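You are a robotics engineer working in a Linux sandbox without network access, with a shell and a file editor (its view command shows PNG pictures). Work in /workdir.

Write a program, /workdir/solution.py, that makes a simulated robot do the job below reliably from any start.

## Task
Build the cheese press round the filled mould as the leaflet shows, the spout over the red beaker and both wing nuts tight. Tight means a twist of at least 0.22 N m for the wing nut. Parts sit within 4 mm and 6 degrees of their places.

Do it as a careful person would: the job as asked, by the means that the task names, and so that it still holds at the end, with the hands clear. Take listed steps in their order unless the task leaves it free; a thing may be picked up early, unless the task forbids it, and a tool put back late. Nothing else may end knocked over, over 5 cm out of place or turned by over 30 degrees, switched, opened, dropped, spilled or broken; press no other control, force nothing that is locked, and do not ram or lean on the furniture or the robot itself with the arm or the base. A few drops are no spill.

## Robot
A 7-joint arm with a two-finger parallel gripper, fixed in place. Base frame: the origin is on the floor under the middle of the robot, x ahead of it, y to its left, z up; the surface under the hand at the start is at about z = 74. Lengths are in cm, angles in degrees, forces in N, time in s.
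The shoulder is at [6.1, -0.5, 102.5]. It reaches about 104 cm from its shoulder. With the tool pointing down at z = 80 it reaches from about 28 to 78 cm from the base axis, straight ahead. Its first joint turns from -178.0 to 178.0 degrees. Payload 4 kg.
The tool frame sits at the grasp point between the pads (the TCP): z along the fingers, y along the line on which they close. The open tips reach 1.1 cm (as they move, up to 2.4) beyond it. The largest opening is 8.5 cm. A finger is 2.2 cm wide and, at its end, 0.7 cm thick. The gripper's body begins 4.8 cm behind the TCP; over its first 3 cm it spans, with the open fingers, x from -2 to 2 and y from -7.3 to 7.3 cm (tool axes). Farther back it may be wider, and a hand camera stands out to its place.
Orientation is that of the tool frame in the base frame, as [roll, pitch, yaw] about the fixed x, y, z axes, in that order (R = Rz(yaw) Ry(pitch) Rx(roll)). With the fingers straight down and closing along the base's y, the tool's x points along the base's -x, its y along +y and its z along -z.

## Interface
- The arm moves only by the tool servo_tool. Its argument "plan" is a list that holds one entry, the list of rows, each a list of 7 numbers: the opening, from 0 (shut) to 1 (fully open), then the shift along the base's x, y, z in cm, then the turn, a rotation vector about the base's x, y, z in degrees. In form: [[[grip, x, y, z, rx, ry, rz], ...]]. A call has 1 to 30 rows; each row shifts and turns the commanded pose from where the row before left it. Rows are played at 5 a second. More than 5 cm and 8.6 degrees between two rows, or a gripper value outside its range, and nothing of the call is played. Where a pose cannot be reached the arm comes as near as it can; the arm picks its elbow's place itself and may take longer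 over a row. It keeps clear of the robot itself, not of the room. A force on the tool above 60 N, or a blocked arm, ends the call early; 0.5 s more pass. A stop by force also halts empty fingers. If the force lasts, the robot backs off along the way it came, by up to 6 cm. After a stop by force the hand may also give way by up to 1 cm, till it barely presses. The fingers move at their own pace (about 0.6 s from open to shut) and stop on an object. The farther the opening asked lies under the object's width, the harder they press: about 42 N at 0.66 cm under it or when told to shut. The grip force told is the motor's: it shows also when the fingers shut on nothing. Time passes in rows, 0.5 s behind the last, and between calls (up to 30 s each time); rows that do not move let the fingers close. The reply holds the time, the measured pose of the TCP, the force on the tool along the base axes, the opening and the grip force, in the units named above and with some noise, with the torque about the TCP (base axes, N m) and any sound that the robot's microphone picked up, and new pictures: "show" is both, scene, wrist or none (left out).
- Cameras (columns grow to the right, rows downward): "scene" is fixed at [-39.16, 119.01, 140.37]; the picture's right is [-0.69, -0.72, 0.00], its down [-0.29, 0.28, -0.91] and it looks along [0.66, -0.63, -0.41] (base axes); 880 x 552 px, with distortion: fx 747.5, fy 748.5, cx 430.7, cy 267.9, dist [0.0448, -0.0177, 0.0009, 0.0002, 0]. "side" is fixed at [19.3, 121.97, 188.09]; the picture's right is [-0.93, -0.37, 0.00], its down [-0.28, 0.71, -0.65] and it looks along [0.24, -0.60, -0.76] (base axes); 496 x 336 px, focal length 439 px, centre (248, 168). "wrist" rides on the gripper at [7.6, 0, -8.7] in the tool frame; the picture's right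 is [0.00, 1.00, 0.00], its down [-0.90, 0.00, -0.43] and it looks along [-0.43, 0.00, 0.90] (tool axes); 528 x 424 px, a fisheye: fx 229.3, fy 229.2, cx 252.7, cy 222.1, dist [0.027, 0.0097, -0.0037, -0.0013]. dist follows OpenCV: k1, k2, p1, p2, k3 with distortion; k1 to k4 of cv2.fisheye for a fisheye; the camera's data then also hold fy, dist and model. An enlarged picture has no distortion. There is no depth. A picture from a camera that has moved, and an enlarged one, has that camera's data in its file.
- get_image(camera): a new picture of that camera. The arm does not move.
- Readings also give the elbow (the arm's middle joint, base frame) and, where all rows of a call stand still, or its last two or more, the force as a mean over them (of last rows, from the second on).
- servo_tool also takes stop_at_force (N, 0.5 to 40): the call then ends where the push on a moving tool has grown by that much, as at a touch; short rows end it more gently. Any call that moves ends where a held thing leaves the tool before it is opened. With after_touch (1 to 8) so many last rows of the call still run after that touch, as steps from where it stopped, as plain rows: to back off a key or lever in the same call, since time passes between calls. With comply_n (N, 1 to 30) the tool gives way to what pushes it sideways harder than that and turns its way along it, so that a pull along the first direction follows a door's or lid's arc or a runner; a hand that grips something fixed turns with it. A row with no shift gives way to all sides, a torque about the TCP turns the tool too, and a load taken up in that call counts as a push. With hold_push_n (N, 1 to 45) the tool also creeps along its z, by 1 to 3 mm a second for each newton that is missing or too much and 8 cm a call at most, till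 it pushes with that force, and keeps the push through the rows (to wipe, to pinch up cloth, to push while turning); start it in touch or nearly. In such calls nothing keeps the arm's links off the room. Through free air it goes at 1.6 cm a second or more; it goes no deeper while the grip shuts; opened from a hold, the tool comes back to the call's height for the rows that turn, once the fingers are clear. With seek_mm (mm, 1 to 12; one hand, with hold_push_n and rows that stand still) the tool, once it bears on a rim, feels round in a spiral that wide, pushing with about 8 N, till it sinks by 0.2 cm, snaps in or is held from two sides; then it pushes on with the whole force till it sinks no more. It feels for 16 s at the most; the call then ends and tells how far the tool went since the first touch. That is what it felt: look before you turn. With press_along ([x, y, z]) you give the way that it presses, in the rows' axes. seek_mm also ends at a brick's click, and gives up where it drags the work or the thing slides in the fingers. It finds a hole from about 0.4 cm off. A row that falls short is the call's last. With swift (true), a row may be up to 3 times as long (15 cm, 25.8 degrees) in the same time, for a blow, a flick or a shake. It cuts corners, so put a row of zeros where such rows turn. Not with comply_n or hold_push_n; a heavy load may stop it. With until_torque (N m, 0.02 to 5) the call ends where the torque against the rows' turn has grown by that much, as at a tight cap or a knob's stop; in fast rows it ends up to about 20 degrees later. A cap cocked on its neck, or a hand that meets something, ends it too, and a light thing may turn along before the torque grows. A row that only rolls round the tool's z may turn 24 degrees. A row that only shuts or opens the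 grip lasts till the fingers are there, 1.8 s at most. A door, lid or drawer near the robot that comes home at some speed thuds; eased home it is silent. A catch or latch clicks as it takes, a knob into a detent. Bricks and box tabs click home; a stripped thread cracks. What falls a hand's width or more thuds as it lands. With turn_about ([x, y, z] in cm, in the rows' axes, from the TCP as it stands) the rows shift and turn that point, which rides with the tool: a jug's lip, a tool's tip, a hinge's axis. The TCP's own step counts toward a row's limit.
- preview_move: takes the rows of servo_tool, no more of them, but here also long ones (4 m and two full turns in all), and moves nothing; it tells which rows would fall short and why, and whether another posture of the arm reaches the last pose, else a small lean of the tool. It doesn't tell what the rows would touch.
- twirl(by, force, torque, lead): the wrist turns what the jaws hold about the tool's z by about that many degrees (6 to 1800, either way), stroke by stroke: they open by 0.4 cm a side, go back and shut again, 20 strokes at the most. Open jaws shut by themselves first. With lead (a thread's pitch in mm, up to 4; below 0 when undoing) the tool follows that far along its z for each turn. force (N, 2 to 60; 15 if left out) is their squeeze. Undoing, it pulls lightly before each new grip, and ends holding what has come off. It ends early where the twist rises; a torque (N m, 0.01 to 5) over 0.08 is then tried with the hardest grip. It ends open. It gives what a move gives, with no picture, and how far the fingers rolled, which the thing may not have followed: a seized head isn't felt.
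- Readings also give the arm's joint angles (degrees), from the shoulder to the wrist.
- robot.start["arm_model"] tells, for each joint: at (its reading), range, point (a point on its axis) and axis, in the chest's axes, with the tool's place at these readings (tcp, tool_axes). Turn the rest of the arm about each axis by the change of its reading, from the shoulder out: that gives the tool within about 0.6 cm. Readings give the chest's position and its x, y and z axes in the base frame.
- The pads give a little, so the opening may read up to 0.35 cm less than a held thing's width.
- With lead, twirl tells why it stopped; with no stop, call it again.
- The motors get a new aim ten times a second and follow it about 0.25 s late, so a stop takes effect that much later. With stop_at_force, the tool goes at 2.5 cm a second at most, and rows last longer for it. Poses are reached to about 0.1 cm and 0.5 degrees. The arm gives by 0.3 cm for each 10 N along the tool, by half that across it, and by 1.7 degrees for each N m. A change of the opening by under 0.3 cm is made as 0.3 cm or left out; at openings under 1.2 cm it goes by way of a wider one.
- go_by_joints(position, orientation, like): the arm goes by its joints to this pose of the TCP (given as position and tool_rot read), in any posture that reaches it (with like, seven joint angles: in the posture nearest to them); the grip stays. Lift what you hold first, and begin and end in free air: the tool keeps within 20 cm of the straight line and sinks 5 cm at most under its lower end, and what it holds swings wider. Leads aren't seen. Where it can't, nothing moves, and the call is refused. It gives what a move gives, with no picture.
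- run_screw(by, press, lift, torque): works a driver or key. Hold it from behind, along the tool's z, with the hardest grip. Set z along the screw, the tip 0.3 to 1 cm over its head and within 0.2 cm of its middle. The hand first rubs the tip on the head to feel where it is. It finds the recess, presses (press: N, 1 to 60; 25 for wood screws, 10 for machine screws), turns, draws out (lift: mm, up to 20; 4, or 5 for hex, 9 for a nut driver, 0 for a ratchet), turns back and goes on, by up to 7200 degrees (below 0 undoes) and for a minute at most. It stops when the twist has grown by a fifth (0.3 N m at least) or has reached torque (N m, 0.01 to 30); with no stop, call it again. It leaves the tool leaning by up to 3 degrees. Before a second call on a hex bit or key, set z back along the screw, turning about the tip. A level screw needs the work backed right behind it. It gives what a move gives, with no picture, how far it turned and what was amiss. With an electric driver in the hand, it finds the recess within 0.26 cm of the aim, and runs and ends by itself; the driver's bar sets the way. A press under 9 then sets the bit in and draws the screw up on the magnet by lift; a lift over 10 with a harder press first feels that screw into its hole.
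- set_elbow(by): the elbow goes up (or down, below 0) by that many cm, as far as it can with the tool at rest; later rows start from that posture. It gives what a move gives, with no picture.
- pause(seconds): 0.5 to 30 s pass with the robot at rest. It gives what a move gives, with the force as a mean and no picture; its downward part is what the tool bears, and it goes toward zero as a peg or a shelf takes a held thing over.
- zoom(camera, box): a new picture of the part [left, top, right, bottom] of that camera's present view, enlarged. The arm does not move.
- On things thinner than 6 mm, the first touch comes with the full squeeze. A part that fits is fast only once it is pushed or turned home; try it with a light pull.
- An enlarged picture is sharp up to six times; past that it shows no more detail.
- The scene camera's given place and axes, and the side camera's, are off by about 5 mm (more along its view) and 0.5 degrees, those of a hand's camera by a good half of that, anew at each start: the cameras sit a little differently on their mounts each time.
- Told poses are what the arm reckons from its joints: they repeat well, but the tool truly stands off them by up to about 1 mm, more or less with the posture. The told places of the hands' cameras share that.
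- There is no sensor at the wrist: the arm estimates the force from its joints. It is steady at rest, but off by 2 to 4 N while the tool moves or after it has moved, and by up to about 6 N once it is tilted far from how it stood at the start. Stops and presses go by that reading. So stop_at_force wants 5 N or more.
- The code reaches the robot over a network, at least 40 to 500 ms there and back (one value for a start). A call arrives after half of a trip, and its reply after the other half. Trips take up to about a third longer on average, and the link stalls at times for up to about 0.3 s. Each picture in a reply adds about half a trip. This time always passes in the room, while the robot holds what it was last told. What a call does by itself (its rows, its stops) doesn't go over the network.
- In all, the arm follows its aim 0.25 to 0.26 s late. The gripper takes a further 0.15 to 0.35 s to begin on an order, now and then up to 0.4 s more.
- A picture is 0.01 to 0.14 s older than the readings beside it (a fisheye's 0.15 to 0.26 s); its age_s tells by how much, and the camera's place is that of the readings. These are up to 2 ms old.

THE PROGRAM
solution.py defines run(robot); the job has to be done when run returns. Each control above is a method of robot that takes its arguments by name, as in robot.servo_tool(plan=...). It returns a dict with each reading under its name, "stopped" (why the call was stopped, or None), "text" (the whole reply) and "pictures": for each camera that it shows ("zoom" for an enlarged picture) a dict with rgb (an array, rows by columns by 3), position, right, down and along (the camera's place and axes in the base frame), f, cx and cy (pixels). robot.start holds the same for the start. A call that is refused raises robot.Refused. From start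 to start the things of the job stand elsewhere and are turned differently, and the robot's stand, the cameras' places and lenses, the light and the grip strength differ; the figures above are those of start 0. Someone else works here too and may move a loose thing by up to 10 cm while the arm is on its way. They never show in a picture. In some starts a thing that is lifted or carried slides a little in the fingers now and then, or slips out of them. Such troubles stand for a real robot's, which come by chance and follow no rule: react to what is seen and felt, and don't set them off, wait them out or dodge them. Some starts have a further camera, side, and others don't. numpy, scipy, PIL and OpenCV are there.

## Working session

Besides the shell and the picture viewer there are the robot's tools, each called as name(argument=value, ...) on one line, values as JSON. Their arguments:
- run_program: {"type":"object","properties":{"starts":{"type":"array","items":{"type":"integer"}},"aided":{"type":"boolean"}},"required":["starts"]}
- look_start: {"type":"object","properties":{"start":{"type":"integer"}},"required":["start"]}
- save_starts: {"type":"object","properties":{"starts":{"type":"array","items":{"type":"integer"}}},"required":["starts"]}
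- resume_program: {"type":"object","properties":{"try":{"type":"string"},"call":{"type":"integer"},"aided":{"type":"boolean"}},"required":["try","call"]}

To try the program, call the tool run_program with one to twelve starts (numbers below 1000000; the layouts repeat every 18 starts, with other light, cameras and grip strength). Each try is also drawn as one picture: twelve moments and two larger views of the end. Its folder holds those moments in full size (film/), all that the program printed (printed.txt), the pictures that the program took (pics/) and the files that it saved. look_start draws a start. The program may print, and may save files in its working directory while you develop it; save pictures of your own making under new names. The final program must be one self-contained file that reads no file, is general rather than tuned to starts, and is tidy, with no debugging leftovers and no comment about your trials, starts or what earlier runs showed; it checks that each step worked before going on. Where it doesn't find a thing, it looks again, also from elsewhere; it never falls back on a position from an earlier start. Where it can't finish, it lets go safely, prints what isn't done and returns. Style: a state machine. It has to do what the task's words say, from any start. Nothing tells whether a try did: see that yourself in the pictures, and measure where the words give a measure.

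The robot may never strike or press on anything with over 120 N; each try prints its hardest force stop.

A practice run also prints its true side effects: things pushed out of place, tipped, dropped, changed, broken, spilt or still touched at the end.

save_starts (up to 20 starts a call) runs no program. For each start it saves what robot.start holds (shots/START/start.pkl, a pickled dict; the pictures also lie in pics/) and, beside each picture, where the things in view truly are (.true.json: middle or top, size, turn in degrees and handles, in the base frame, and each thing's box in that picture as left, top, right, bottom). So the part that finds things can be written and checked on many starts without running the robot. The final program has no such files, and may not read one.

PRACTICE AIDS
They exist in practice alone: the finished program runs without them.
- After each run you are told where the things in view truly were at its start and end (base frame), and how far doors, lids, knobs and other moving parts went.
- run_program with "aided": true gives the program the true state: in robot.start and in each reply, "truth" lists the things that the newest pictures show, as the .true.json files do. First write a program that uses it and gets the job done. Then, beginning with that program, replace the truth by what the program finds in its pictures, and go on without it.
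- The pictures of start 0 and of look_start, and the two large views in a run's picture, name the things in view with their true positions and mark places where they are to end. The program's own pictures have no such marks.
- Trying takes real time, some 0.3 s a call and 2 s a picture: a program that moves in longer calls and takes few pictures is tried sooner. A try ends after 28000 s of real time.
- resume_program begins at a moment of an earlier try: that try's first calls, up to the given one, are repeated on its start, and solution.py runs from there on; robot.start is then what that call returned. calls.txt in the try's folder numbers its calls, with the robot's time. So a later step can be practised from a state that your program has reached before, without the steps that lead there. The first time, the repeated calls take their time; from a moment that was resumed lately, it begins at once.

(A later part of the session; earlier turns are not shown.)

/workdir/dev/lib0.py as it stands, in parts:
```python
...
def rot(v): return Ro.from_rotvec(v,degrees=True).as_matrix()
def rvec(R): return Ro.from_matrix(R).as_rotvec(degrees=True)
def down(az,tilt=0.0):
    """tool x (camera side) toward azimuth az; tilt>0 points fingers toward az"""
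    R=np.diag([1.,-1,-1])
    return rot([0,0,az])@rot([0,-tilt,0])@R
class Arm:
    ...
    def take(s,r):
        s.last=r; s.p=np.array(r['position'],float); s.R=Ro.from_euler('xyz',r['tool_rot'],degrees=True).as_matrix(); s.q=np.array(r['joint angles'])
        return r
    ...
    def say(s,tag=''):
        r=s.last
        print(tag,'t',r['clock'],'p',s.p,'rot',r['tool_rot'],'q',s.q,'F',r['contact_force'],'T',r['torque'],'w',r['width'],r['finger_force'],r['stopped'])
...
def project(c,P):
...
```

View /workdir/v/a.png

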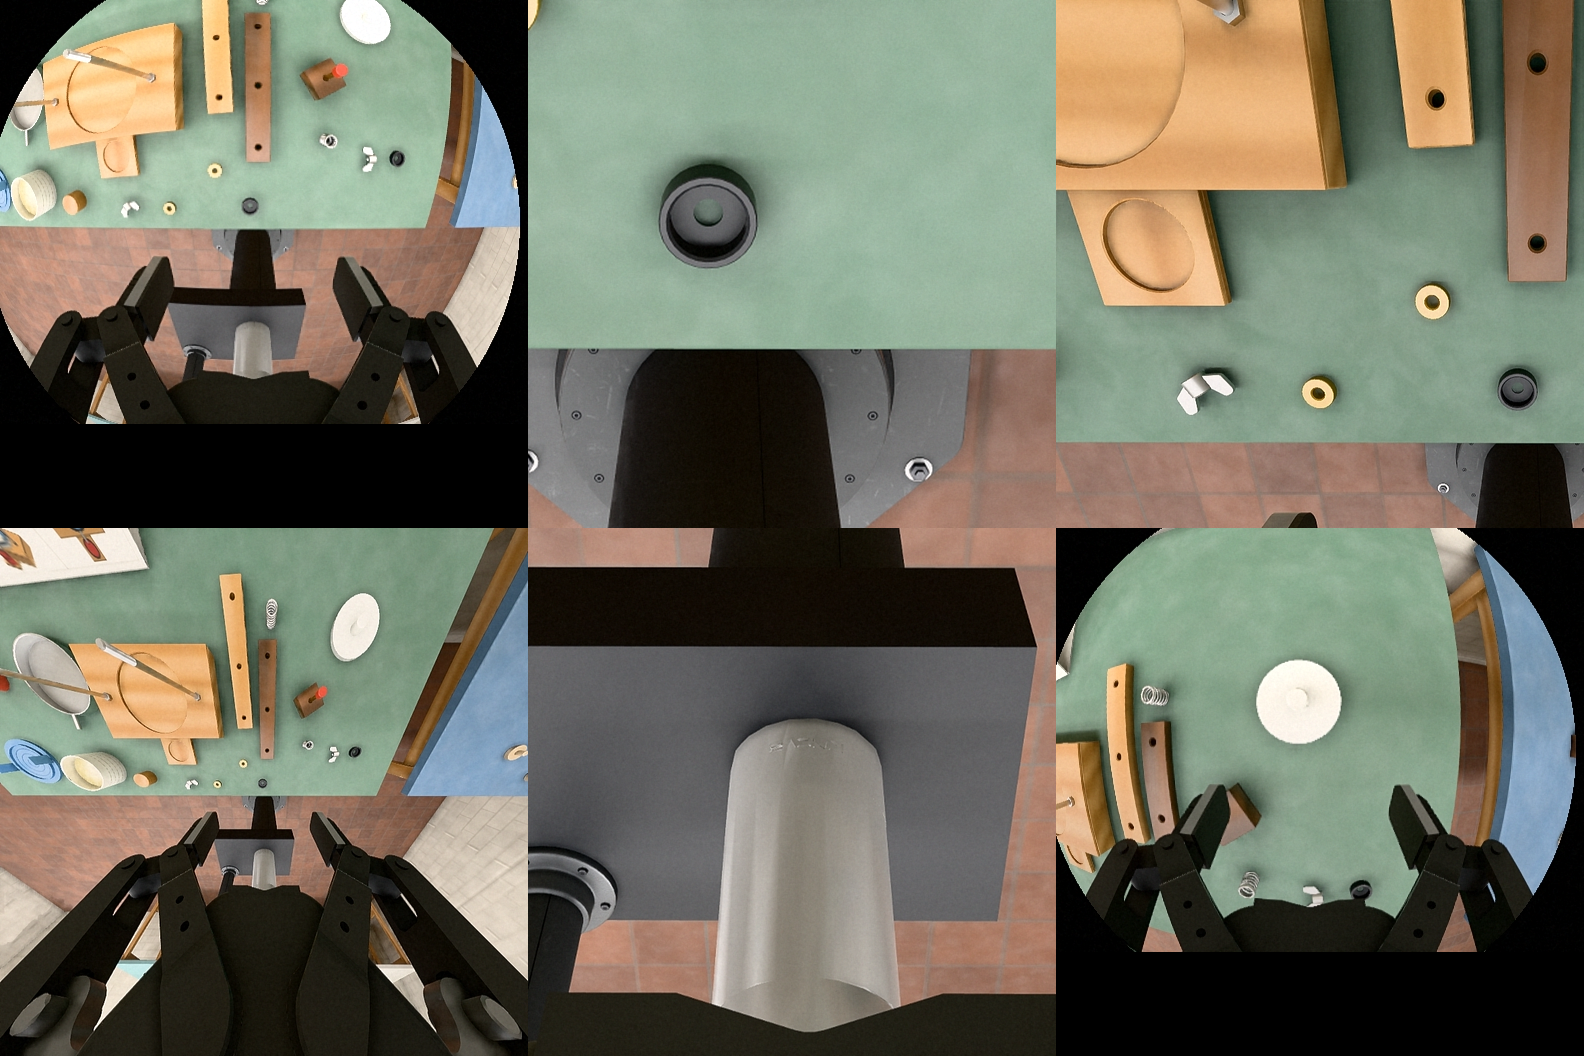

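View /workdir/v/b.png

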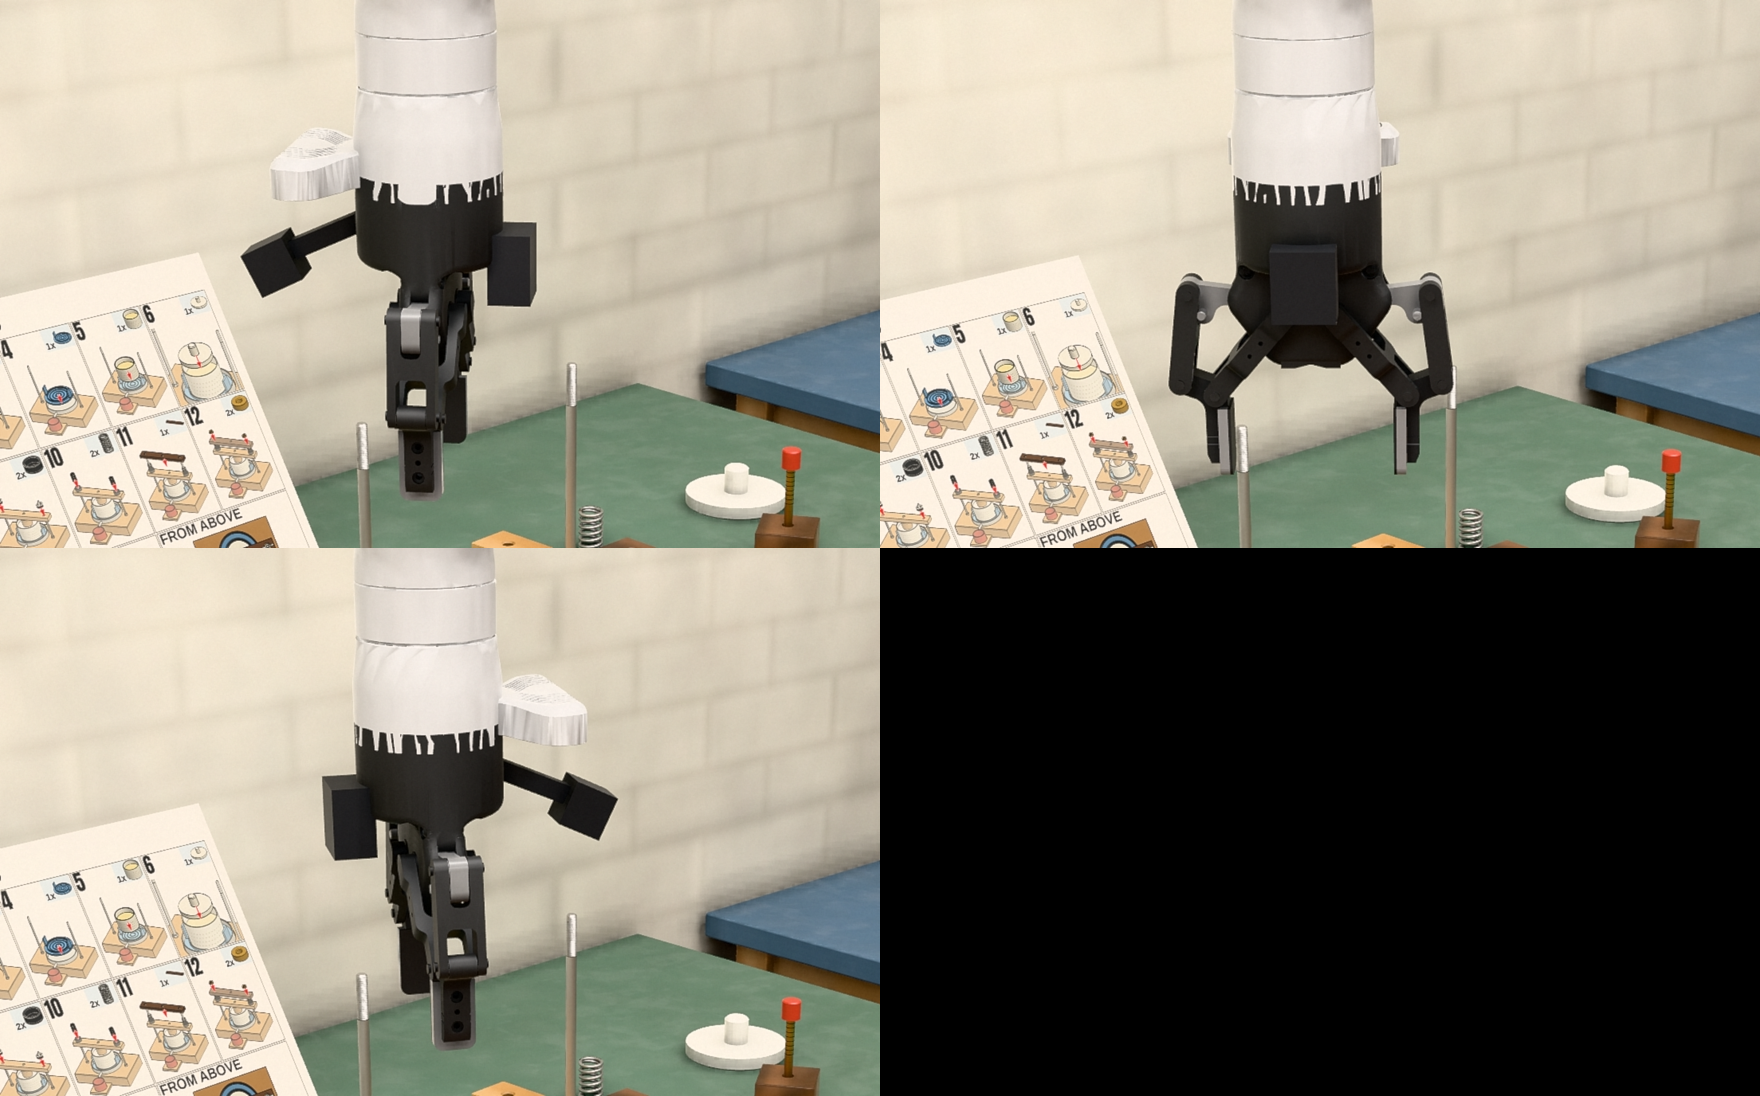

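```bash
cd /workdir; cat >> dev/lib0.py <<'E'
CAM=np.array([7.65,0,-8.6]); CAX=np.array([[0,1,0],[-0.9027,0,-0.4303],[-0.4303,0,0.9027]])
def radial(p): return np.degrees(np.arctan2(p[1],p[0]-6))
def wrap(a): return (a+180)%360-180
class Arm2(Arm):
    def __init__(s,robot):
        super().__init__(robot); s.n=0; s.shots=[]
        s.sync()
    def sync(s):
        y=s.R[:,1]; az=np.degrees(np.arctan2(y[0],-y[1])); rel=az-radial(s.p)
        s.az=radial(s.p)+s.q[6]+wrap(rel-s.q[6]); 
        x=rot([0,0,-s.az])@s.R[:,2]; s.tilt=np.degrees(np.arctan2(x[0],-x[2]))
    def go(s,p=None,az=None,tilt=None,grip=None,step=4.0,hold=1,**k):
        p=s.p if p is None else np.array(p,float); az=s.az if az is None else az; tilt=s.tilt if tilt is None else tilt
        if grip is not None: s.grip=grip
        n=int(max(1,np.ceil(np.linalg.norm(p-s.p)/step),np.ceil(np.hypot(az-s.az,tilt-s.tilt)/8)))
        rows=[];P,R=s.p,s.R
        for i in range(1,n+1):
            t=i/n; P2=s.p+(p-s.p)*t; R2=down(s.az+(az-s.az)*t,s.tilt+(tilt-s.tilt)*t)
            rows.append([s.grip,*(P2-P),*rvec(R2@R.T)]); P,R=P2,R2
        rows+=[[s.grip,0,0,0,0,0,0]]*hold
        rows=[[float(x) for x in r] for r in rows]
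        for i in range(0,len(rows),30):
            r=s.take(s.r.servo_tool(plan=[rows[i:i+30]],**k))
            if r['stopped']: print('STOP',r['stopped']); break
        s.az,s.tilt=az,tilt
        return r
    def cam(s):
        c=dict(s.r.start['pictures']['wrist']); c['position']=s.p+s.R@CAM; c['right'],c['down'],c['along']=CAX@s.R.T
        return c
    def zbox(s,box,tag,camera='wrist'):
        r=s.r.zoom(camera=camera,box=[int(round(b)) for b in box]); c=r['pictures']['zoom']
        c=dict(c); c.update(tag=tag,p=s.p,R=s.R,q=s.q,width=s.last['width'],camera=camera); s.shots.append(c); return c
    def look(s,P,rad,tag):
        c=s.cam(); u,v=project(c,P)[0]; h=max(40,229*rad/np.linalg.norm(P-c['position']))
        return s.zbox([max(0,u-h),max(0,v-h),min(528,u+h),min(424,v+h)],tag)
    def scene(s,P,rad,tag):
        c=s.r.start['pictures']['scene']; u,v=project(c,P)[0]; h=max(46,c['f']*rad/np.linalg.norm(P-c['position']))
        return s.zbox([max(0,u-h*1.59),max(0,v-h),min(880,u+h*1.59),min(552,v+h)],tag,'scene')
    def view(s,P,az,tilt,dist,off=0.0):
        """put P on the camera axis turned by off (positive: toward the top of the picture)"""
        R=down(az,tilt); d=R@(CAX[2]*np.cos(np.radians(off))-CAX[1]*np.sin(np.radians(off)))
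        return np.array(P)-d*dist-R@CAM
    def save(s): pickle.dump(s.shots,open('shots.pkl','wb'))
def reach(p,R): return np.linalg.norm(p-30.95*R[:,2]-[6,0,102.5])
E
cat dev/lib0.py > solution.py; cat >> solution.py <<'E'
def run(robot):
    a=Arm2(robot); t0=time.time(); print('T0',t0)
    T={}
    for t in robot.start['truth']: T.setdefault(t['name'],[]).append(t)
    base=np.array(T['cheese press base'][0]['centre'])
    a.go([a.p[0],a.p[1],106])
    a.go([62,-15,104],az=radial([62,-15]),tilt=20)
    a.zbox([100,230,220,350],'fingerL'); a.zbox([290,230,410,350],'fingerR'); a.zbox([90,200,420,424],'fingers')
    # calibration views
    P=np.array([base[0]-8,base[1]-14,74])
    for az,tilt,off in [(0,25,0),(-45,0,15),(-90,0,20),(-150,0,20),(-90,25,10),(0,45,10),(45,25,10),(90,0,20),(150,0,20),(90,25,10),(45,0,20),(0,0,20),(0,0,0)]:
        p=a.view(P,az+radial(P),tilt,40,off); p[2]=max(p[2],102)
        a.go(p,az+radial(P),tilt); a.say(f'{az} {tilt} {reach(p,a.R):.1f}'); a.look(P,20,'cal')
    # survey
    for y in (-22,15,52):
        P=np.array([base[0]-4,y,74.]); az=radial(P)*0.5
        p=a.view(P,az,25,46,0)
        while reach(p,down(az,25))>72: p[:2]-=(p[:2]-[6,0])*0.02
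        r=a.go(p,az,25,show='wrist'); a.say('survey'); c=dict(r['pictures']['wrist']); c.update(tag='survey',p=a.p,R=a.R,q=a.q,camera='wrist'); a.shots.append(c)
        a.zbox([60,30,260,250],'surveyL'); a.zbox([245,30,445,250],'surveyR')
        for n,ts in T.items():
            for t in ts:
                if abs(t['centre'][1]-y)<19:
                    a.look(np.array(t['centre']),max(t['size'][:2])*0.6+1,n)
    a.save(); print('T1',time.time(),time.time()-t0)
E
```

```text
(no output)
```

run_program(starts=[0,7,10], aided=true)

```text
start 0: the program crashed; ended at 27 s after 18 calls; force stops 0; side effects: none; picture: runs/004_start0/film.png
truly, at the start (base frame, cm): cheese press base middle [60.7, 25.0, 85.6], turned -90.0 degrees; whey beaker middle [69.4, 65.6, 75.8], turned 132.0 degrees; whey pan middle [66.9, 49.0, 75.1], turned -101.0 degrees; draining plate middle [48.8, 71.6, 76.1], turned 101.0 degrees; filled cheese mould middle [47.0, 49.7, 77.3], turned -81.0 degrees; cheese follower middle [76.9, -19.0, 75.8], turned 71.0 degrees; pusher block middle [44.0, 37.8, 75.7], turned -153.0 degrees; pressure bar middle [70.8, 5.7, 74.9], turned 3.0 degrees; top bar middle [62.7, -0.7, 74.8], turned 0.0 degrees; gauge rod middle [64.2, -10.9, 79.4], turned -57.0 degrees; spring cup middle [52.1, -27.1, 74.6], turned 26.0 degrees; press spring middle [78.3, -1.4, 75.8], turned 45.0 degrees; thick washer middle [48.6, 6.5, 74.4], turned 59.0 degrees; spring cup middle [42.0, 0.5, 74.6], turned 151.0 degrees; press spring middle [54.2, -12.3, 75.8], turned 55.0 degrees; thick washer middle [41.7, 15.7, 74.4], turned 171.0 degrees
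truly, at the end (base frame, cm): cheese press base middle [60.7, 25.0, 85.6], turned -90.0 degrees; whey beaker middle [69.4, 65.6, 75.8], turned 132.0 degrees; whey pan middle [66.9, 49.0, 75.1], turned -101.0 degrees; draining plate middle [48.8, 71.6, 76.1], turned 101.0 degrees; filled cheese mould middle [47.0, 49.7, 77.3], turned -81.0 degrees; cheese follower middle [76.9, -19.0, 75.8], turned 71.0 degrees; pusher block middle [44.0, 37.8, 75.7], turned -153.0 degrees; pressure bar middle [70.8, 5.7, 74.9], turned 3.0 degrees; top bar middle [62.7, -0.7, 74.8], turned 0.0 degrees; gauge rod middle [64.2, -10.9, 79.4], turned -57.0 degrees; spring cup middle [52.1, -27.1, 74.6], turned 26.0 degrees; press spring middle [78.3, -1.4, 75.8], turned 45.0 degrees; thick washer middle [48.6, 6.5, 74.4], turned 59.0 degrees; spring cup middle [42.0, 0.5, 74.6], turned 151.0 degrees; press spring middle [54.2, -12.3, 75.8], turned 55.0 degrees; thick washer middle [41.7, 15.7, 74.4], turned 171.0 degrees
T0 1798636167.193676
0 25 42.9 t 10.2 p [ 49.77  10.46 103.05] rot [179.6, -24.8, 13.2] q [ -5.    5.7 -20.4 109.6   4.7  40.3  -4.7] F [-1.2, -0.4, 1.2] T [0.19, 0.04, -0.02] w 8.53 0.0 None
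-45 0 57.9 t 13.1 p [ 52.43  11.09 104.66] rot [-179.6, -0.2, -31.9] q [  5.2  23.9 -12.5  76.7   5.   79.5 -49.4] F [-0.8, -0.9, 0.3] T [0.07, -0.06, -0.03] w 8.53 0.0 None
-90 0 58.7 t 15.7 p [ 51.77  14.77 105.23] rot [180.0, 0.3, -76.8] q [ 15.5  24.   -3.2  74.9   1.1  81.2 -95.4] F [0.1, -0.3, 1.6] T [0.05, -0.05, -0.17] w 8.53 0.0 None
-150 0 61.4 t 18.7 p [ 55.56  13.65 105.23] rot [179.9, -0.1, -136.9] q [  20.2   28.6    8.9   67.4   -4.3   84.4 -148.9] F [0.5, 1.8, 1.1] T [-0.36, 0.07, -0.06] w 8.53 0.2 None
-90 25 60.2 t 22.0 p [ 50.4   20.69 102.42] rot [179.8, -25.2, -76.5] q [  39.4   32.7    1.    71.    22.1   87.9 -118.2] F [-0.1, 0.9, 1.1] T [-0.07, 0.05, -0.16] w 8.53 0.0 None
0 45 23.7 t 25.8 p [ 35.46   7.65 102.06] rot [-179.7, -43.0, 6.1] q [ 29.4 -23.6  -0.9 144.8  41.6  24.  -57.4] F [0.5, -0.1, 1.1] T [0.02, 0.2, 0.01] w 8.53 0.1 None
Traceback (most recent call last):
  File "solution.py", line 110, in run
    a.go(p,az+radial(P),tilt); a.say(f'{az} {tilt} {reach(p,a.R):.1f}'); a.look(P,20,'cal')
    ~~~~^^^^^^^^^^^^^^^^^^^^^
  File "solution.py", line 76, in go
    r=s.take(s.r.servo_tool(plan=[rows[i:i+30]],**k))
             ~~~~~~~~~~~~~~^^^^^^^^^^^^^^^^^^^^^^^^^
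Refused: row 1 steps farther than a row can; nothing moved

start 7: the program crashed; ended at 32 s after 18 calls; force stops 0; side effects: none; picture: runs/004_start7/film.png
truly, at the start (base frame, cm): cheese press base middle [62.9, 19.5, 85.6], turned -92.0 degrees; whey beaker middle [70.8, 59.9, 75.8], turned 3.0 degrees; whey pan middle [65.4, 43.8, 75.1], turned -90.0 degrees; draining plate middle [54.5, 66.6, 76.1], turned 71.0 degrees; filled cheese mould middle [47.8, 44.2, 77.3], turned 52.0 degrees; cheese follower middle [71.7, -25.1, 75.8], turned -63.0 degrees; pusher block middle [45.1, 27.9, 75.7], turned 118.0 degrees; pressure bar middle [59.9, -0.3, 74.9], turned 1.0 degrees; top bar middle [62.0, -7.7, 74.8], turned 2.0 degrees; gauge rod middle [59.3, -16.1, 79.4], turned -113.0 degrees; spring cup middle [41.4, 1.1, 74.6], turned 39.0 degrees; press spring middle [44.4, -12.9, 75.8], turned -43.0 degrees; thick washer middle [52.6, -15.9, 74.4], turned -78.0 degrees; spring cup middle [84.8, 2.9, 74.6], turned 38.0 degrees; press spring middle [50.4, -27.7, 75.8], turned -152.0 degrees; thick washer middle [39.3, -18.2, 74.4], turned 166.0 degrees
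truly, at the end (base frame, cm): cheese press base middle [62.9, 19.5, 85.6], turned -92.0 degrees; whey beaker middle [70.8, 59.9, 75.8], turned 3.0 degrees; whey pan middle [65.4, 43.8, 75.1], turned -90.0 degrees; draining plate middle [54.5, 66.6, 76.1], turned 71.0 degrees; filled cheese mould middle [47.8, 44.2, 77.3], turned 52.0 degrees; cheese follower middle [71.7, -25.1, 75.8], turned -63.0 degrees; pusher block middle [45.1, 27.9, 75.7], turned 118.0 degrees; pressure bar middle [59.9, -0.3, 74.9], turned 1.0 degrees; top bar middle [62.0, -7.7, 74.8], turned 2.0 degrees; gauge rod middle [59.3, -16.1, 79.4], turned -113.0 degrees; spring cup middle [41.4, 1.1, 74.6], turned 39.0 degrees; press spring middle [44.4, -12.9, 75.8], turned -43.0 degrees; thick washer middle [52.6, -15.9, 74.4], turned -78.0 degrees; spring cup middle [84.8, 2.9, 74.6], turned 38.0 degrees; press spring middle [50.4, -27.7, 75.8], turned -152.0 degrees; thick washer middle [39.3, -18.2, 74.4], turned 166.0 degrees
T0 1798636168.5689397
0 25 43.6 t 12.2 p [ 51.85   5.22 102.94] rot [-180.0, -25.2, 6.3] q [ -6.    6.7 -13.7 108.7   3.2  39.7  -3. ] F [1.5, -0.9, 1.3] T [-0.09, 0.2, 0.13] w 8.52 0.1 None
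-45 0 59.2 t 15.5 p [ 54.66   5.65 104.77] rot [-179.9, 0.3, -38.5] q [  2.9  25.6  -5.6  73.3   2.1  81.4 -46.8] F [-1.0, -0.2, 0.2] T [0.0, -0.09, 0.03] w 8.52 0.2 None
-90 0 59.7 t 18.6 p [ 54.52   9.34 105.24] rot [-179.9, 0.1, -83.7] q [ 13.   25.5   3.8  72.3  -1.7  82.1 -93. ] F [0.8, 0.4, -0.3] T [-0.19, 0.16, 0.04] w 8.52 0.0 None
-150 0 62.5 t 22.2 p [ 57.95   7.72 105.18] rot [179.8, -0.2, -143.8] q [  17.8   30.7   17.6   64.8   -8.9   86.1 -145.6] F [0.0, -0.5, -0.6] T [-0.05, -0.06, 0.06] w 8.52 0.1 None
-90 25 61.0 t 26.0 p [ 53.73  15.36 102.45] rot [-180.0, -25.2, -83.2] q [  35.7   34.     7.8   68.8   18.9   87.4 -114.6] F [0.3, 0.9, -1.6] T [-0.38, 0.02, -0.11] w 8.52 0.0 None
0 45 23.8 t 30.4 p [ 37.12   4.1  101.98] rot [-179.8, -43.4, 0.7] q [ 25.9 -22.4   3.3 144.9  45.6  22.3 -59. ] F [1.6, -1.7, 0.6] T [-0.03, 0.15, 0.14] w 8.52 0.0 None
Traceback (most recent call last):
  File "solution.py", line 110, in run
    a.go(p,az+radial(P),tilt); a.say(f'{az} {tilt} {reach(p,a.R):.1f}'); a.look(P,20,'cal')
    ~~~~^^^^^^^^^^^^^^^^^^^^^
  File "solution.py", line 76, in go
    r=s.take(s.r.servo_tool(plan=[rows[i:i+30]],**k))
             ~~~~~~~~~~~~~~^^^^^^^^^^^^^^^^^^^^^^^^^
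Refused: row 1 steps farther than a row can; nothing moved

start 10: the program crashed; ended at 22 s after 18 calls; force stops 0; side effects: none; picture: runs/004_start10/film.png
truly, at the start (base frame, cm): cheese press base middle [60.9, 18.6, 85.6], turned -87.0 degrees; whey beaker middle [67.9, 68.3, 75.8], turned 75.0 degrees; whey pan middle [66.9, 50.3, 75.1], turned -101.0 degrees; draining plate middle [45.2, 63.6, 76.1], turned -164.0 degrees; filled cheese mould middle [46.4, 42.6, 77.3], turned -78.0 degrees; cheese follower middle [79.5, -17.8, 75.8], turned -128.0 degrees; pusher block middle [42.0, 29.1, 75.7], turned -88.0 degrees; pressure bar middle [63.1, 0.2, 74.9], turned 1.0 degrees; top bar middle [61.5, -6.5, 74.8], turned 0.0 degrees; gauge rod middle [65.6, -16.5, 79.4], turned -81.0 degrees; spring cup middle [79.3, -2.6, 74.6], turned -115.0 degrees; press spring middle [59.3, -33.8, 75.8], turned -125.0 degrees; thick washer middle [43.8, 4.4, 74.4], turned 118.0 degrees; spring cup middle [67.0, -25.3, 74.6], turned 66.0 degrees; press spring middle [55.3, -25.3, 75.8], turned -164.0 degrees; thick washer middle [46.9, -13.3, 74.4], turned -77.0 degrees
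truly, at the end (base frame, cm): cheese press base middle [60.9, 18.6, 85.6], turned -87.0 degrees; whey beaker middle [67.9, 68.3, 75.8], turned 75.0 degrees; whey pan middle [66.9, 50.3, 75.1], turned -101.0 degrees; draining plate middle [45.2, 63.6, 76.1], turned -164.0 degrees; filled cheese mould middle [46.4, 42.6, 77.3], turned -78.0 degrees; cheese follower middle [79.5, -17.8, 75.8], turned -128.0 degrees; pusher block middle [42.0, 29.1, 75.7], turned -88.0 degrees; pressure bar middle [63.1, 0.2, 74.9], turned 1.0 degrees; top bar middle [61.5, -6.5, 74.8], turned 0.0 degrees; gauge rod middle [65.6, -16.5, 79.4], turned -81.0 degrees; spring cup middle [79.3, -2.6, 74.6], turned -115.0 degrees; press spring middle [59.3, -33.8, 75.8], turned -125.0 degrees; thick washer middle [43.8, 4.4, 74.4], turned 118.0 degrees; spring cup middle [67.0, -25.3, 74.6], turned 66.0 degrees; press spring middle [55.3, -25.3, 75.8], turned -164.0 degrees; thick washer middle [46.9, -13.3, 74.4], turned -77.0 degrees
T0 1798636169.0291014
0 25 42.1 t 9.1 p [ 49.86   4.28 102.97] rot [179.8, -25.2, 5.5] q [-18.    4.5 -25.1 111.3   4.   39.5  -3.6] F [-1.5, 1.9, -2.5] T [-0.15, -0.48, -0.16] w 8.52 0.0 None
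-45 0 57.4 t 11.4 p [ 52.68   4.81 104.73] rot [-179.8, 0.1, -39.5] q [ -5.6  23.4 -17.2  77.8   6.7  79.6 -51. ] F [-0.7, 3.9, -1.2] T [-0.52, -0.16, 0.06] w 8.52 0.1 None
-90 0 58.0 t 13.5 p [ 52.53   8.42 105.21] rot [-179.8, 0.0, -84.3] q [  5.1  23.   -7.8  76.6   3.1  80.4 -97. ] F [-0.9, 0.7, -1.7] T [-0.12, -0.35, 0.02] w 8.52 0.0 None
-150 0 60.8 t 16.0 p [ 55.99   6.84 105.18] rot [179.9, -0.2, -144.2] q [  11.4   27.3    6.4   69.6   -2.9   83.5 -149.6] F [-2.3, 4.2, -1.4] T [-0.6, -0.42, 0.14] w 8.52 0.1 None
-90 25 59.4 t 18.7 p [ 51.96  14.5  102.45] rot [-180.0, -24.8, -84.5] q [  29.5   31.7   -3.3   72.7   23.7   87.8 -120.4] F [-0.7, 2.4, -1.7] T [-0.32, -0.2, 0.18] w 8.52 0.0 None
0 45 23.5 t 21.6 p [ 35.72   3.9  101.97] rot [-180.0, -43.0, -3.4] q [ 28.4 -23.4  -0.9 145.   48.3  29.1 -69.8] F [-0.3, 4.0, -1.4] T [-0.3, -0.5, -0.41] w 8.52 0.1 None
Traceback (most recent call last):
  File "solution.py", line 110, in run
    a.go(p,az+radial(P),tilt); a.say(f'{az} {tilt} {reach(p,a.R):.1f}'); a.look(P,20,'cal')
    ~~~~^^^^^^^^^^^^^^^^^^^^^
  File "solution.py", line 76, in go
    r=s.take(s.r.servo_tool(plan=[rows[i:i+30]],**k))
             ~~~~~~~~~~~~~~^^^^^^^^^^^^^^^^^^^^^^^^^
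Refused: row 1 steps farther than a row can; nothing moved
```

```bash
cd /workdir; for d in $(ls -d runs/* | tail -3); do echo $d; grep T[01] $d/printed.txt; ls $d; done; cat $d/printed.txt
```

```text
runs/004_start0
T0 1798636167.193676
calls.txt
film
film.png
pics
printed.txt
solution.py
runs/004_start10
T0 1798636169.0291014
calls.txt
film
film.png
pics
printed.txt
solution.py
runs/004_start7
T0 1798636168.5689397
calls.txt
film
film.png
pics
printed.txt
solution.py
T0 1798636168.5689397
0 25 43.6 t 12.2 p [ 51.85   5.22 102.94] rot [-180.0, -25.2, 6.3] q [ -6.    6.7 -13.7 108.7   3.2  39.7  -3. ] F [1.5, -0.9, 1.3] T [-0.09, 0.2, 0.13] w 8.52 0.1 None
-45 0 59.2 t 15.5 p [ 54.66   5.65 104.77] rot [-179.9, 0.3, -38.5] q [  2.9  25.6  -5.6  73.3   2.1  81.4 -46.8] F [-1.0, -0.2, 0.2] T [0.0, -0.09, 0.03] w 8.52 0.2 None
-90 0 59.7 t 18.6 p [ 54.52   9.34 105.24] rot [-179.9, 0.1, -83.7] q [ 13.   25.5   3.8  72.3  -1.7  82.1 -93. ] F [0.8, 0.4, -0.3] T [-0.19, 0.16, 0.04] w 8.52 0.0 None
-150 0 62.5 t 22.2 p [ 57.95   7.72 105.18] rot [179.8, -0.2, -143.8] q [  17.8   30.7   17.6   64.8   -8.9   86.1 -145.6] F [0.0, -0.5, -0.6] T [-0.05, -0.06, 0.06] w 8.52 0.1 None
-90 25 61.0 t 26.0 p [ 53.73  15.36 102.45] rot [-180.0, -25.2, -83.2] q [  35.7   34.     7.8   68.8   18.9   87.4 -114.6] F [0.3, 0.9, -1.6] T [-0.38, 0.02, -0.11] w 8.52 0.0 None
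0 45 23.8 t 30.4 p [ 37.12   4.1  101.98] rot [-179.8, -43.4, 0.7] q [ 25.9 -22.4   3.3 144.9  45.6  22.3 -59. ] F [1.6, -1.7, 0.6] T [-0.03, 0.15, 0.14] w 8.52 0.0 None
Traceback (most recent call last):
  File "solution.py", line 110, in run
    a.go(p,az+radial(P),tilt); a.say(f'{az} {tilt} {reach(p,a.R):.1f}'); a.look(P,20,'cal')
    ~~~~^^^^^^^^^^^^^^^^^^^^^
  File "solution.py", line 76, in go
    r=s.take(s.r.servo_tool(plan=[rows[i:i+30]],**k))
             ~~~~~~~~~~~~~~^^^^^^^^^^^^^^^^^^^^^^^^^
Refused: row 1 steps farther than a row can; nothing moved
```

```bash
cd /workdir; cat >> dev/lib0.py <<'E'
import builtins
_log=open('log.txt','w')
def print(*a,**k): builtins.print(*a,file=_log,flush=True)
def clampreach(p,R,lo=34,hi=72):
    p=np.array(p,float); u=(p[:2]-[6,0])/np.linalg.norm(p[:2]-[6,0])
    while reach(p,R)>hi: p[:2]-=u*0.5
    while reach(p,R)<lo: p[:2]+=u*0.5
    return p
E
cat dev/lib0.py > solution.py; cat >> solution.py <<'E'
def run(robot):
    a=Arm2(robot); t0=time.time(); print('T0',t0)
    T={}
    for t in robot.start['truth']: T.setdefault(t['name'],[]).append(t)
    base=np.array(T['cheese press base'][0]['centre'])
    a.go([a.p[0],a.p[1],106])
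    a.go([72,-15,102],az=radial([72,-15]),tilt=45)
    a.zbox([100,230,220,350],'fingerL'); a.zbox([290,230,410,350],'fingerR'); a.zbox([90,200,420,424],'fingers')
    P=np.array([base[0]-4,base[1]-14,74])
    for az,tilt,off in [(0,25,0),(-45,0,15),(-90,0,20),(-150,0,20),(-90,25,10),(0,45,-10),(45,25,10),(90,0,20),(150,0,20),(90,25,10),(45,0,20),(0,0,20),(0,0,0)]:
        p=a.view(P,az+radial(P),tilt,40,off); p[2]=max(p[2],102); p=clampreach(p,down(az+radial(P),tilt))
        a.go(p,az+radial(P),tilt); a.say(f'{az} {tilt} {reach(p,a.R):.1f}'); a.look(P,20,'cal')
    for y in (-22,15,52):
        P=np.array([base[0]-4,y,74.]); az=radial(P)*0.5
        p=clampreach(a.view(P,az,25,46,0),down(az,25))
        r=a.go(p,az,25,show='wrist'); a.say('survey'); c=dict(r['pictures']['wrist']); c.update(tag='survey',p=a.p,R=a.R,q=a.q,camera='wrist'); a.shots.append(c)
        a.zbox([60,30,260,250],'surveyL'); a.zbox([245,30,445,250],'surveyR')
        for n,ts in T.items():
            for t in ts:
                if abs(t['centre'][1]-y)<19:
                    a.look(np.array(t['centre']),max(t['size'][:2])*0.6+1,n)
    for n,ts in T.items():
        for t in ts[:1]:
            a.scene(np.array(t['centre']),max(t['size'])*0.55+1,n)
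    a.save(); print('T1',time.time(),time.time()-t0)
E
```

```text
(no output)
```

run_program(starts=[0,2,7,10,12,15], aided=true)

```text
start 0: the program ran to its end; ended at 72 s after 68 calls; force stops 0; side effects: none; picture: runs/005_start0/film.png
truly, at the start (base frame, cm): cheese press base middle [60.7, 25.0, 85.6], turned -90.0 degrees; whey beaker middle [69.4, 65.6, 75.8], turned 132.0 degrees; whey pan middle [66.9, 49.0, 75.1], turned -101.0 degrees; draining plate middle [48.8, 71.6, 76.1], turned 101.0 degrees; filled cheese mould middle [47.0, 49.7, 77.3], turned -81.0 degrees; cheese follower middle [76.9, -19.0, 75.8], turned 71.0 degrees; pusher block middle [44.0, 37.8, 75.7], turned -153.0 degrees; pressure bar middle [70.8, 5.7, 74.9], turned 3.0 degrees; top bar middle [62.7, -0.7, 74.8], turned 0.0 degrees; gauge rod middle [64.2, -10.9, 79.4], turned -57.0 degrees; spring cup middle [52.1, -27.1, 74.6], turned 26.0 degrees; press spring middle [78.3, -1.4, 75.8], turned 45.0 degrees; thick washer middle [48.6, 6.5, 74.4], turned 59.0 degrees; spring cup middle [42.0, 0.5, 74.6], turned 151.0 degrees; press spring middle [54.2, -12.3, 75.8], turned 55.0 degrees; thick washer middle [41.7, 15.7, 74.4], turned 171.0 degrees
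truly, at the end (base frame, cm): cheese press base middle [60.7, 25.0, 85.6], turned -90.0 degrees; whey beaker middle [69.4, 65.6, 75.8], turned 132.0 degrees; whey pan middle [66.9, 49.0, 75.1], turned -101.0 degrees; draining plate middle [48.8, 71.6, 76.1], turned 101.0 degrees; filled cheese mould middle [47.0, 49.7, 77.3], turned -81.0 degrees; cheese follower middle [76.9, -19.0, 75.8], turned 71.0 degrees; pusher block middle [44.0, 37.8, 75.7], turned -153.0 degrees; pressure bar middle [70.8, 5.7, 74.9], turned 3.0 degrees; top bar middle [62.7, -0.7, 74.8], turned 0.0 degrees; gauge rod middle [64.2, -10.9, 79.4], turned -57.0 degrees; spring cup middle [52.1, -27.1, 74.6], turned 26.0 degrees; press spring middle [78.3, -1.4, 75.8], turned 45.0 degrees; thick washer middle [48.6, 6.5, 74.4], turned 59.0 degrees; spring cup middle [42.0, 0.5, 74.6], turned 151.0 degrees; press spring middle [54.2, -12.3, 75.8], turned 55.0 degrees; thick washer middle [41.7, 15.7, 74.4], turned 171.0 degrees

start 2: the program ran to its end; ended at 58 s after 69 calls; force stops 0; side effects: none; picture: runs/005_start2/film.png
truly, at the start (base frame, cm): cheese press base middle [68.6, 19.6, 85.6], turned -173.0 degrees; whey beaker middle [67.9, 67.8, 75.8], turned 55.0 degrees; whey pan middle [72.5, 50.1, 75.1], turned -64.0 degrees; draining plate middle [48.8, 64.2, 76.1], turned -135.0 degrees; filled cheese mould middle [49.9, 43.3, 77.3], turned -32.0 degrees; cheese follower middle [88.3, -12.4, 75.8], turned 0.0 degrees; pusher block middle [48.1, 6.9, 75.7], turned 90.0 degrees; pressure bar middle [59.8, 0.4, 74.9], turned 0.0 degrees; top bar middle [59.0, -5.5, 74.8], turned -1.0 degrees; gauge rod middle [58.5, -17.8, 79.4], turned -93.0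 degrees; spring cup middle [72.8, -29.2, 74.6], turned 165.0 degrees; press spring middle [41.1, -5.0, 75.8], turned -86.0 degrees; thick washer middle [57.5, -11.6, 74.4], turned -42.0 degrees; spring cup middle [77.2, -12.7, 74.6], turned 158.0 degrees; press spring middle [48.3, -13.3, 75.8], turned -48.0 degrees; thick washer middle [50.2, -21.3, 74.4], turned 138.0 degrees
truly, at the end (base frame, cm): cheese press base middle [68.6, 19.6, 85.6], turned -173.0 degrees; whey beaker middle [67.9, 67.8, 75.8], turned 55.0 degrees; whey pan middle [72.5, 50.1, 75.1], turned -64.0 degrees; draining plate middle [48.8, 64.2, 76.1], turned -135.0 degrees; filled cheese mould middle [49.9, 43.3, 77.3], turned -32.0 degrees; cheese follower middle [88.3, -12.4, 75.8], turned 0.0 degrees; pusher block middle [48.1, 6.9, 75.7], turned 90.0 degrees; pressure bar middle [59.8, 0.4, 74.9], turned 0.0 degrees; top bar middle [59.0, -5.5, 74.8], turned -1.0 degrees; gauge rod middle [58.5, -17.8, 79.4], turned -93.0 degrees; spring cup middle [72.8, -29.2, 74.6], turned 165.0 degrees; press spring middle [41.1, -5.0, 75.8], turned -86.0 degrees; thick washer middle [57.5, -11.6, 74.4], turned -42.0 degrees; spring cup middle [77.2, -12.7, 74.6], turned 158.0 degrees; press spring middle [48.3, -13.3, 75.8], turned -48.0 degrees; thick washer middle [50.2, -21.3, 74.4], turned 138.0 degrees

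start 7: the program ran to its end; ended at 93 s after 69 calls; force stops 0; side effects: none; picture: runs/005_start7/film.png
truly, at the start (base frame, cm): cheese press base middle [62.9, 19.5, 85.6], turned -92.0 degrees; whey beaker middle [70.8, 59.9, 75.8], turned 3.0 degrees; whey pan middle [65.4, 43.8, 75.1], turned -90.0 degrees; draining plate middle [54.5, 66.6, 76.1], turned 71.0 degrees; filled cheese mould middle [47.8, 44.2, 77.3], turned 52.0 degrees; cheese follower middle [71.7, -25.1, 75.8], turned -63.0 degrees; pusher block middle [45.1, 27.9, 75.7], turned 118.0 degrees; pressure bar middle [59.9, -0.3, 74.9], turned 1.0 degrees; top bar middle [62.0, -7.7, 74.8], turned 2.0 degrees; gauge rod middle [59.3, -16.1, 79.4], turned -113.0 degrees; spring cup middle [41.4, 1.1, 74.6], turned 39.0 degrees; press spring middle [44.4, -12.9, 75.8], turned -43.0 degrees; thick washer middle [52.6, -15.9, 74.4], turned -78.0 degrees; spring cup middle [84.8, 2.9, 74.6], turned 38.0 degrees; press spring middle [50.4, -27.7, 75.8], turned -152.0 degrees; thick washer middle [39.3, -18.2, 74.4], turned 166.0 degrees
truly, at the end (base frame, cm): cheese press base middle [62.9, 19.5, 85.6], turned -92.0 degrees; whey beaker middle [70.8, 59.9, 75.8], turned 3.0 degrees; whey pan middle [65.4, 43.8, 75.1], turned -90.0 degrees; draining plate middle [54.5, 66.6, 76.1], turned 71.0 degrees; filled cheese mould middle [47.8, 44.2, 77.3], turned 52.0 degrees; cheese follower middle [71.7, -25.1, 75.8], turned -63.0 degrees; pusher block middle [45.1, 27.9, 75.7], turned 118.0 degrees; pressure bar middle [59.9, -0.3, 74.9], turned 1.0 degrees; top bar middle [62.0, -7.7, 74.8], turned 2.0 degrees; gauge rod middle [59.3, -16.1, 79.4], turned -113.0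 degrees; spring cup middle [41.4, 1.1, 74.6], turned 39.0 degrees; press spring middle [44.4, -12.9, 75.8], turned -43.0 degrees; thick washer middle [52.6, -15.9, 74.4], turned -78.0 degrees; spring cup middle [84.8, 2.9, 74.6], turned 38.0 degrees; press spring middle [50.4, -27.7, 75.8], turned -152.0 degrees; thick washer middle [39.3, -18.2, 74.4], turned 166.0 degrees

start 10: the program ran to its end; ended at 52 s after 69 calls; force stops 0; side effects: none; picture: runs/005_start10/film.png
truly, at the start (base frame, cm): cheese press base middle [60.9, 18.6, 85.6], turned -87.0 degrees; whey beaker middle [67.9, 68.3, 75.8], turned 75.0 degrees; whey pan middle [66.9, 50.3, 75.1], turned -101.0 degrees; draining plate middle [45.2, 63.6, 76.1], turned -164.0 degrees; filled cheese mould middle [46.4, 42.6, 77.3], turned -78.0 degrees; cheese follower middle [79.5, -17.8, 75.8], turned -128.0 degrees; pusher block middle [42.0, 29.1, 75.7], turned -88.0 degrees; pressure bar middle [63.1, 0.2, 74.9], turned 1.0 degrees; top bar middle [61.5, -6.5, 74.8], turned 0.0 degrees; gauge rod middle [65.6, -16.5, 79.4], turned -81.0 degrees; spring cup middle [79.3, -2.6, 74.6], turned -115.0 degrees; press spring middle [59.3, -33.8, 75.8], turned -125.0 degrees; thick washer middle [43.8, 4.4, 74.4], turned 118.0 degrees; spring cup middle [67.0, -25.3, 74.6], turned 66.0 degrees; press spring middle [55.3, -25.3, 75.8], turned -164.0 degrees; thick washer middle [46.9, -13.3, 74.4], turned -77.0 degrees
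truly, at the end (base frame, cm): cheese press base middle [60.9, 18.6, 85.6], turned -87.0 degrees; whey beaker middle [67.9, 68.3, 75.8], turned 75.0 degrees; whey pan middle [66.9, 50.3, 75.1], turned -101.0 degrees; draining plate middle [45.2, 63.6, 76.1], turned -164.0 degrees; filled cheese mould middle [46.4, 42.6, 77.3], turned -78.0 degrees; cheese follower middle [79.5, -17.8, 75.8], turned -128.0 degrees; pusher block middle [42.0, 29.1, 75.7], turned -88.0 degrees; pressure bar middle [63.1, 0.2, 74.9], turned 1.0 degrees; top bar middle [61.5, -6.5, 74.8], turned 0.0 degrees; gauge rod middle [65.6, -16.5, 79.4], turned -81.0 degrees; spring cup middle [79.3, -2.6, 74.6], turned -115.0 degrees; press spring middle [59.3, -33.8, 75.8], turned -125.0 degrees; thick washer middle [43.8, 4.4, 74.4], turned 118.0 degrees; spring cup middle [67.0, -25.3, 74.6], turned 66.0 degrees; press spring middle [55.3, -25.3, 75.8], turned -164.0 degrees; thick washer middle [46.9, -13.3, 74.4], turned -77.0 degrees

start 12: the program ran to its end; ended at 76 s after 69 calls; force stops 0; side effects: none; picture: runs/005_start12/film.png
truly, at the start (base frame, cm): cheese press base middle [58.0, 28.8, 85.6], turned -86.0 degrees; whey beaker middle [65.9, 67.0, 75.8], turned 16.0 degrees; whey pan middle [62.4, 53.2, 75.1], turned -91.0 degrees; draining plate middle [50.2, 71.6, 76.1], turned -163.0 degrees; filled cheese mould middle [45.1, 53.0, 77.3], turned -88.0 degrees; cheese follower middle [69.5, -12.8, 75.8], turned -13.0 degrees; pusher block middle [37.2, 29.1, 75.7], turned -78.0 degrees; pressure bar middle [58.3, 10.6, 74.9], turned 1.0 degrees; top bar middle [54.6, 3.3, 74.8], turned 0.0 degrees; gauge rod middle [56.8, -4.5, 79.4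], turned -107.0 degrees; spring cup middle [56.3, -18.6, 74.6], turned 20.0 degrees; press spring middle [46.8, -3.3, 75.8], turned 99.0 degrees; thick washer middle [42.1, -6.9, 74.4], turned 45.0 degrees; spring cup middle [45.3, -12.9, 74.6], turned 139.0 degrees; press spring middle [42.1, 9.8, 75.8], turned 157.0 degrees; thick washer middle [39.0, -16.2, 74.4], turned 168.0 degrees
truly, at the end (base frame, cm): cheese press base middle [58.0, 28.8, 85.6], turned -86.0 degrees; whey beaker middle [65.9, 67.0, 75.8], turned 16.0 degrees; whey pan middle [62.4, 53.2, 75.1], turned -91.0 degrees; draining plate middle [50.2, 71.6, 76.1], turned -163.0 degrees; filled cheese mould middle [45.1, 53.0, 77.3], turned -88.0 degrees; cheese follower middle [69.5, -12.8, 75.8], turned -13.0 degrees; pusher block middle [37.2, 29.1, 75.7], turned -78.0 degrees; pressure bar middle [58.3, 10.6, 74.9], turned 1.0 degrees; top bar middle [54.6, 3.3, 74.8], turned 0.0 degrees; gauge rod middle [56.8, -4.5, 79.4], turned -107.0 degrees; spring cup middle [56.3, -18.6, 74.6], turned 20.0 degrees; press spring middle [46.8, -3.3, 75.8], turned 99.0 degrees; thick washer middle [42.1, -6.9, 74.4], turned 45.0 degrees; spring cup middle [45.3, -12.9, 74.6], turned 139.0 degrees; press spring middle [42.1, 9.8, 75.8], turned 157.0 degrees; thick washer middle [39.0, -16.2, 74.4], turned 168.0 degrees

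start 15: the program crashed; ended at 24 s after 16 calls; force stops 0; side effects: none; picture: runs/005_start15/film.png
truly, at the start (base frame, cm): cheese press base middle [71.2, 15.2, 85.6], turned -2.0 degrees; whey beaker middle [51.4, 47.1, 75.8], turned 43.0 degrees; whey pan middle [66.9, 41.9, 75.1], turned 93.0 degrees; draining plate middle [55.9, 64.2, 76.1], turned -78.0 degrees; filled cheese mould middle [47.3, 35.1, 77.3], turned 22.0 degrees; cheese follower middle [84.3, -16.5, 75.8], turned 23.0 degrees; pusher block middle [47.5, 21.0, 75.7], turned -92.0 degrees; pressure bar middle [55.4, -1.7, 74.9], turned -1.0 degrees; top bar middle [59.3, -10.2, 74.8], turned 2.0 degrees; gauge rod middle [65.6, -17.9, 79.4], turned -106.0 degrees; spring cup middle [72.8, -25.6, 74.6], turned -47.0 degrees; press spring middle [59.4, -35.1, 75.8], turned 26.0 degrees; thick washer middle [39.6, 7.2, 74.4], turned 105.0 degrees; spring cup middle [43.0, -20.1, 74.6], turned 160.0 degrees; press spring middle [54.2, -19.0, 75.8], turned 82.0 degrees; thick washer middle [54.1, -31.7, 74.4], turned -57.0 degrees
truly, at the end (base frame, cm): cheese press base middle [71.2, 15.2, 85.6], turned -2.0 degrees; whey beaker middle [51.4, 47.1, 75.8], turned 43.0 degrees; whey pan middle [66.9, 41.9, 75.1], turned 93.0 degrees; draining plate middle [55.9, 64.2, 76.1], turned -78.0 degrees; filled cheese mould middle [47.3, 35.1, 77.3], turned 22.0 degrees; cheese follower middle [84.3, -16.5, 75.8], turned 23.0 degrees; pusher block middle [47.5, 21.0, 75.7], turned -92.0 degrees; pressure bar middle [55.4, -1.7, 74.9], turned -1.0 degrees; top bar middle [59.3, -10.2, 74.8], turned 2.0 degrees; gauge rod middle [65.6, -17.9, 79.4], turned -106.0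 degrees; spring cup middle [72.8, -25.6, 74.6], turned -47.0 degrees; press spring middle [59.4, -35.1, 75.8], turned 26.0 degrees; thick washer middle [39.6, 7.2, 74.4], turned 105.0 degrees; spring cup middle [43.0, -20.1, 74.6], turned 160.0 degrees; press spring middle [54.2, -19.0, 75.8], turned 82.0 degrees; thick washer middle [54.1, -31.7, 74.4], turned -57.0 degrees
Traceback (most recent call last):
  File "solution.py", line 117, in run
    a.go(p,az+radial(P),tilt); a.say(f'{az} {tilt} {reach(p,a.R):.1f}'); a.look(P,20,'cal')
    ~~~~^^^^^^^^^^^^^^^^^^^^^
  File "solution.py", line 76, in go
    r=s.take(s.r.servo_tool(plan=[rows[i:i+30]],**k))
             ~~~~~~~~~~~~~~^^^^^^^^^^^^^^^^^^^^^^^^^
Refused: row 1 steps farther than a row can; nothing moved
```

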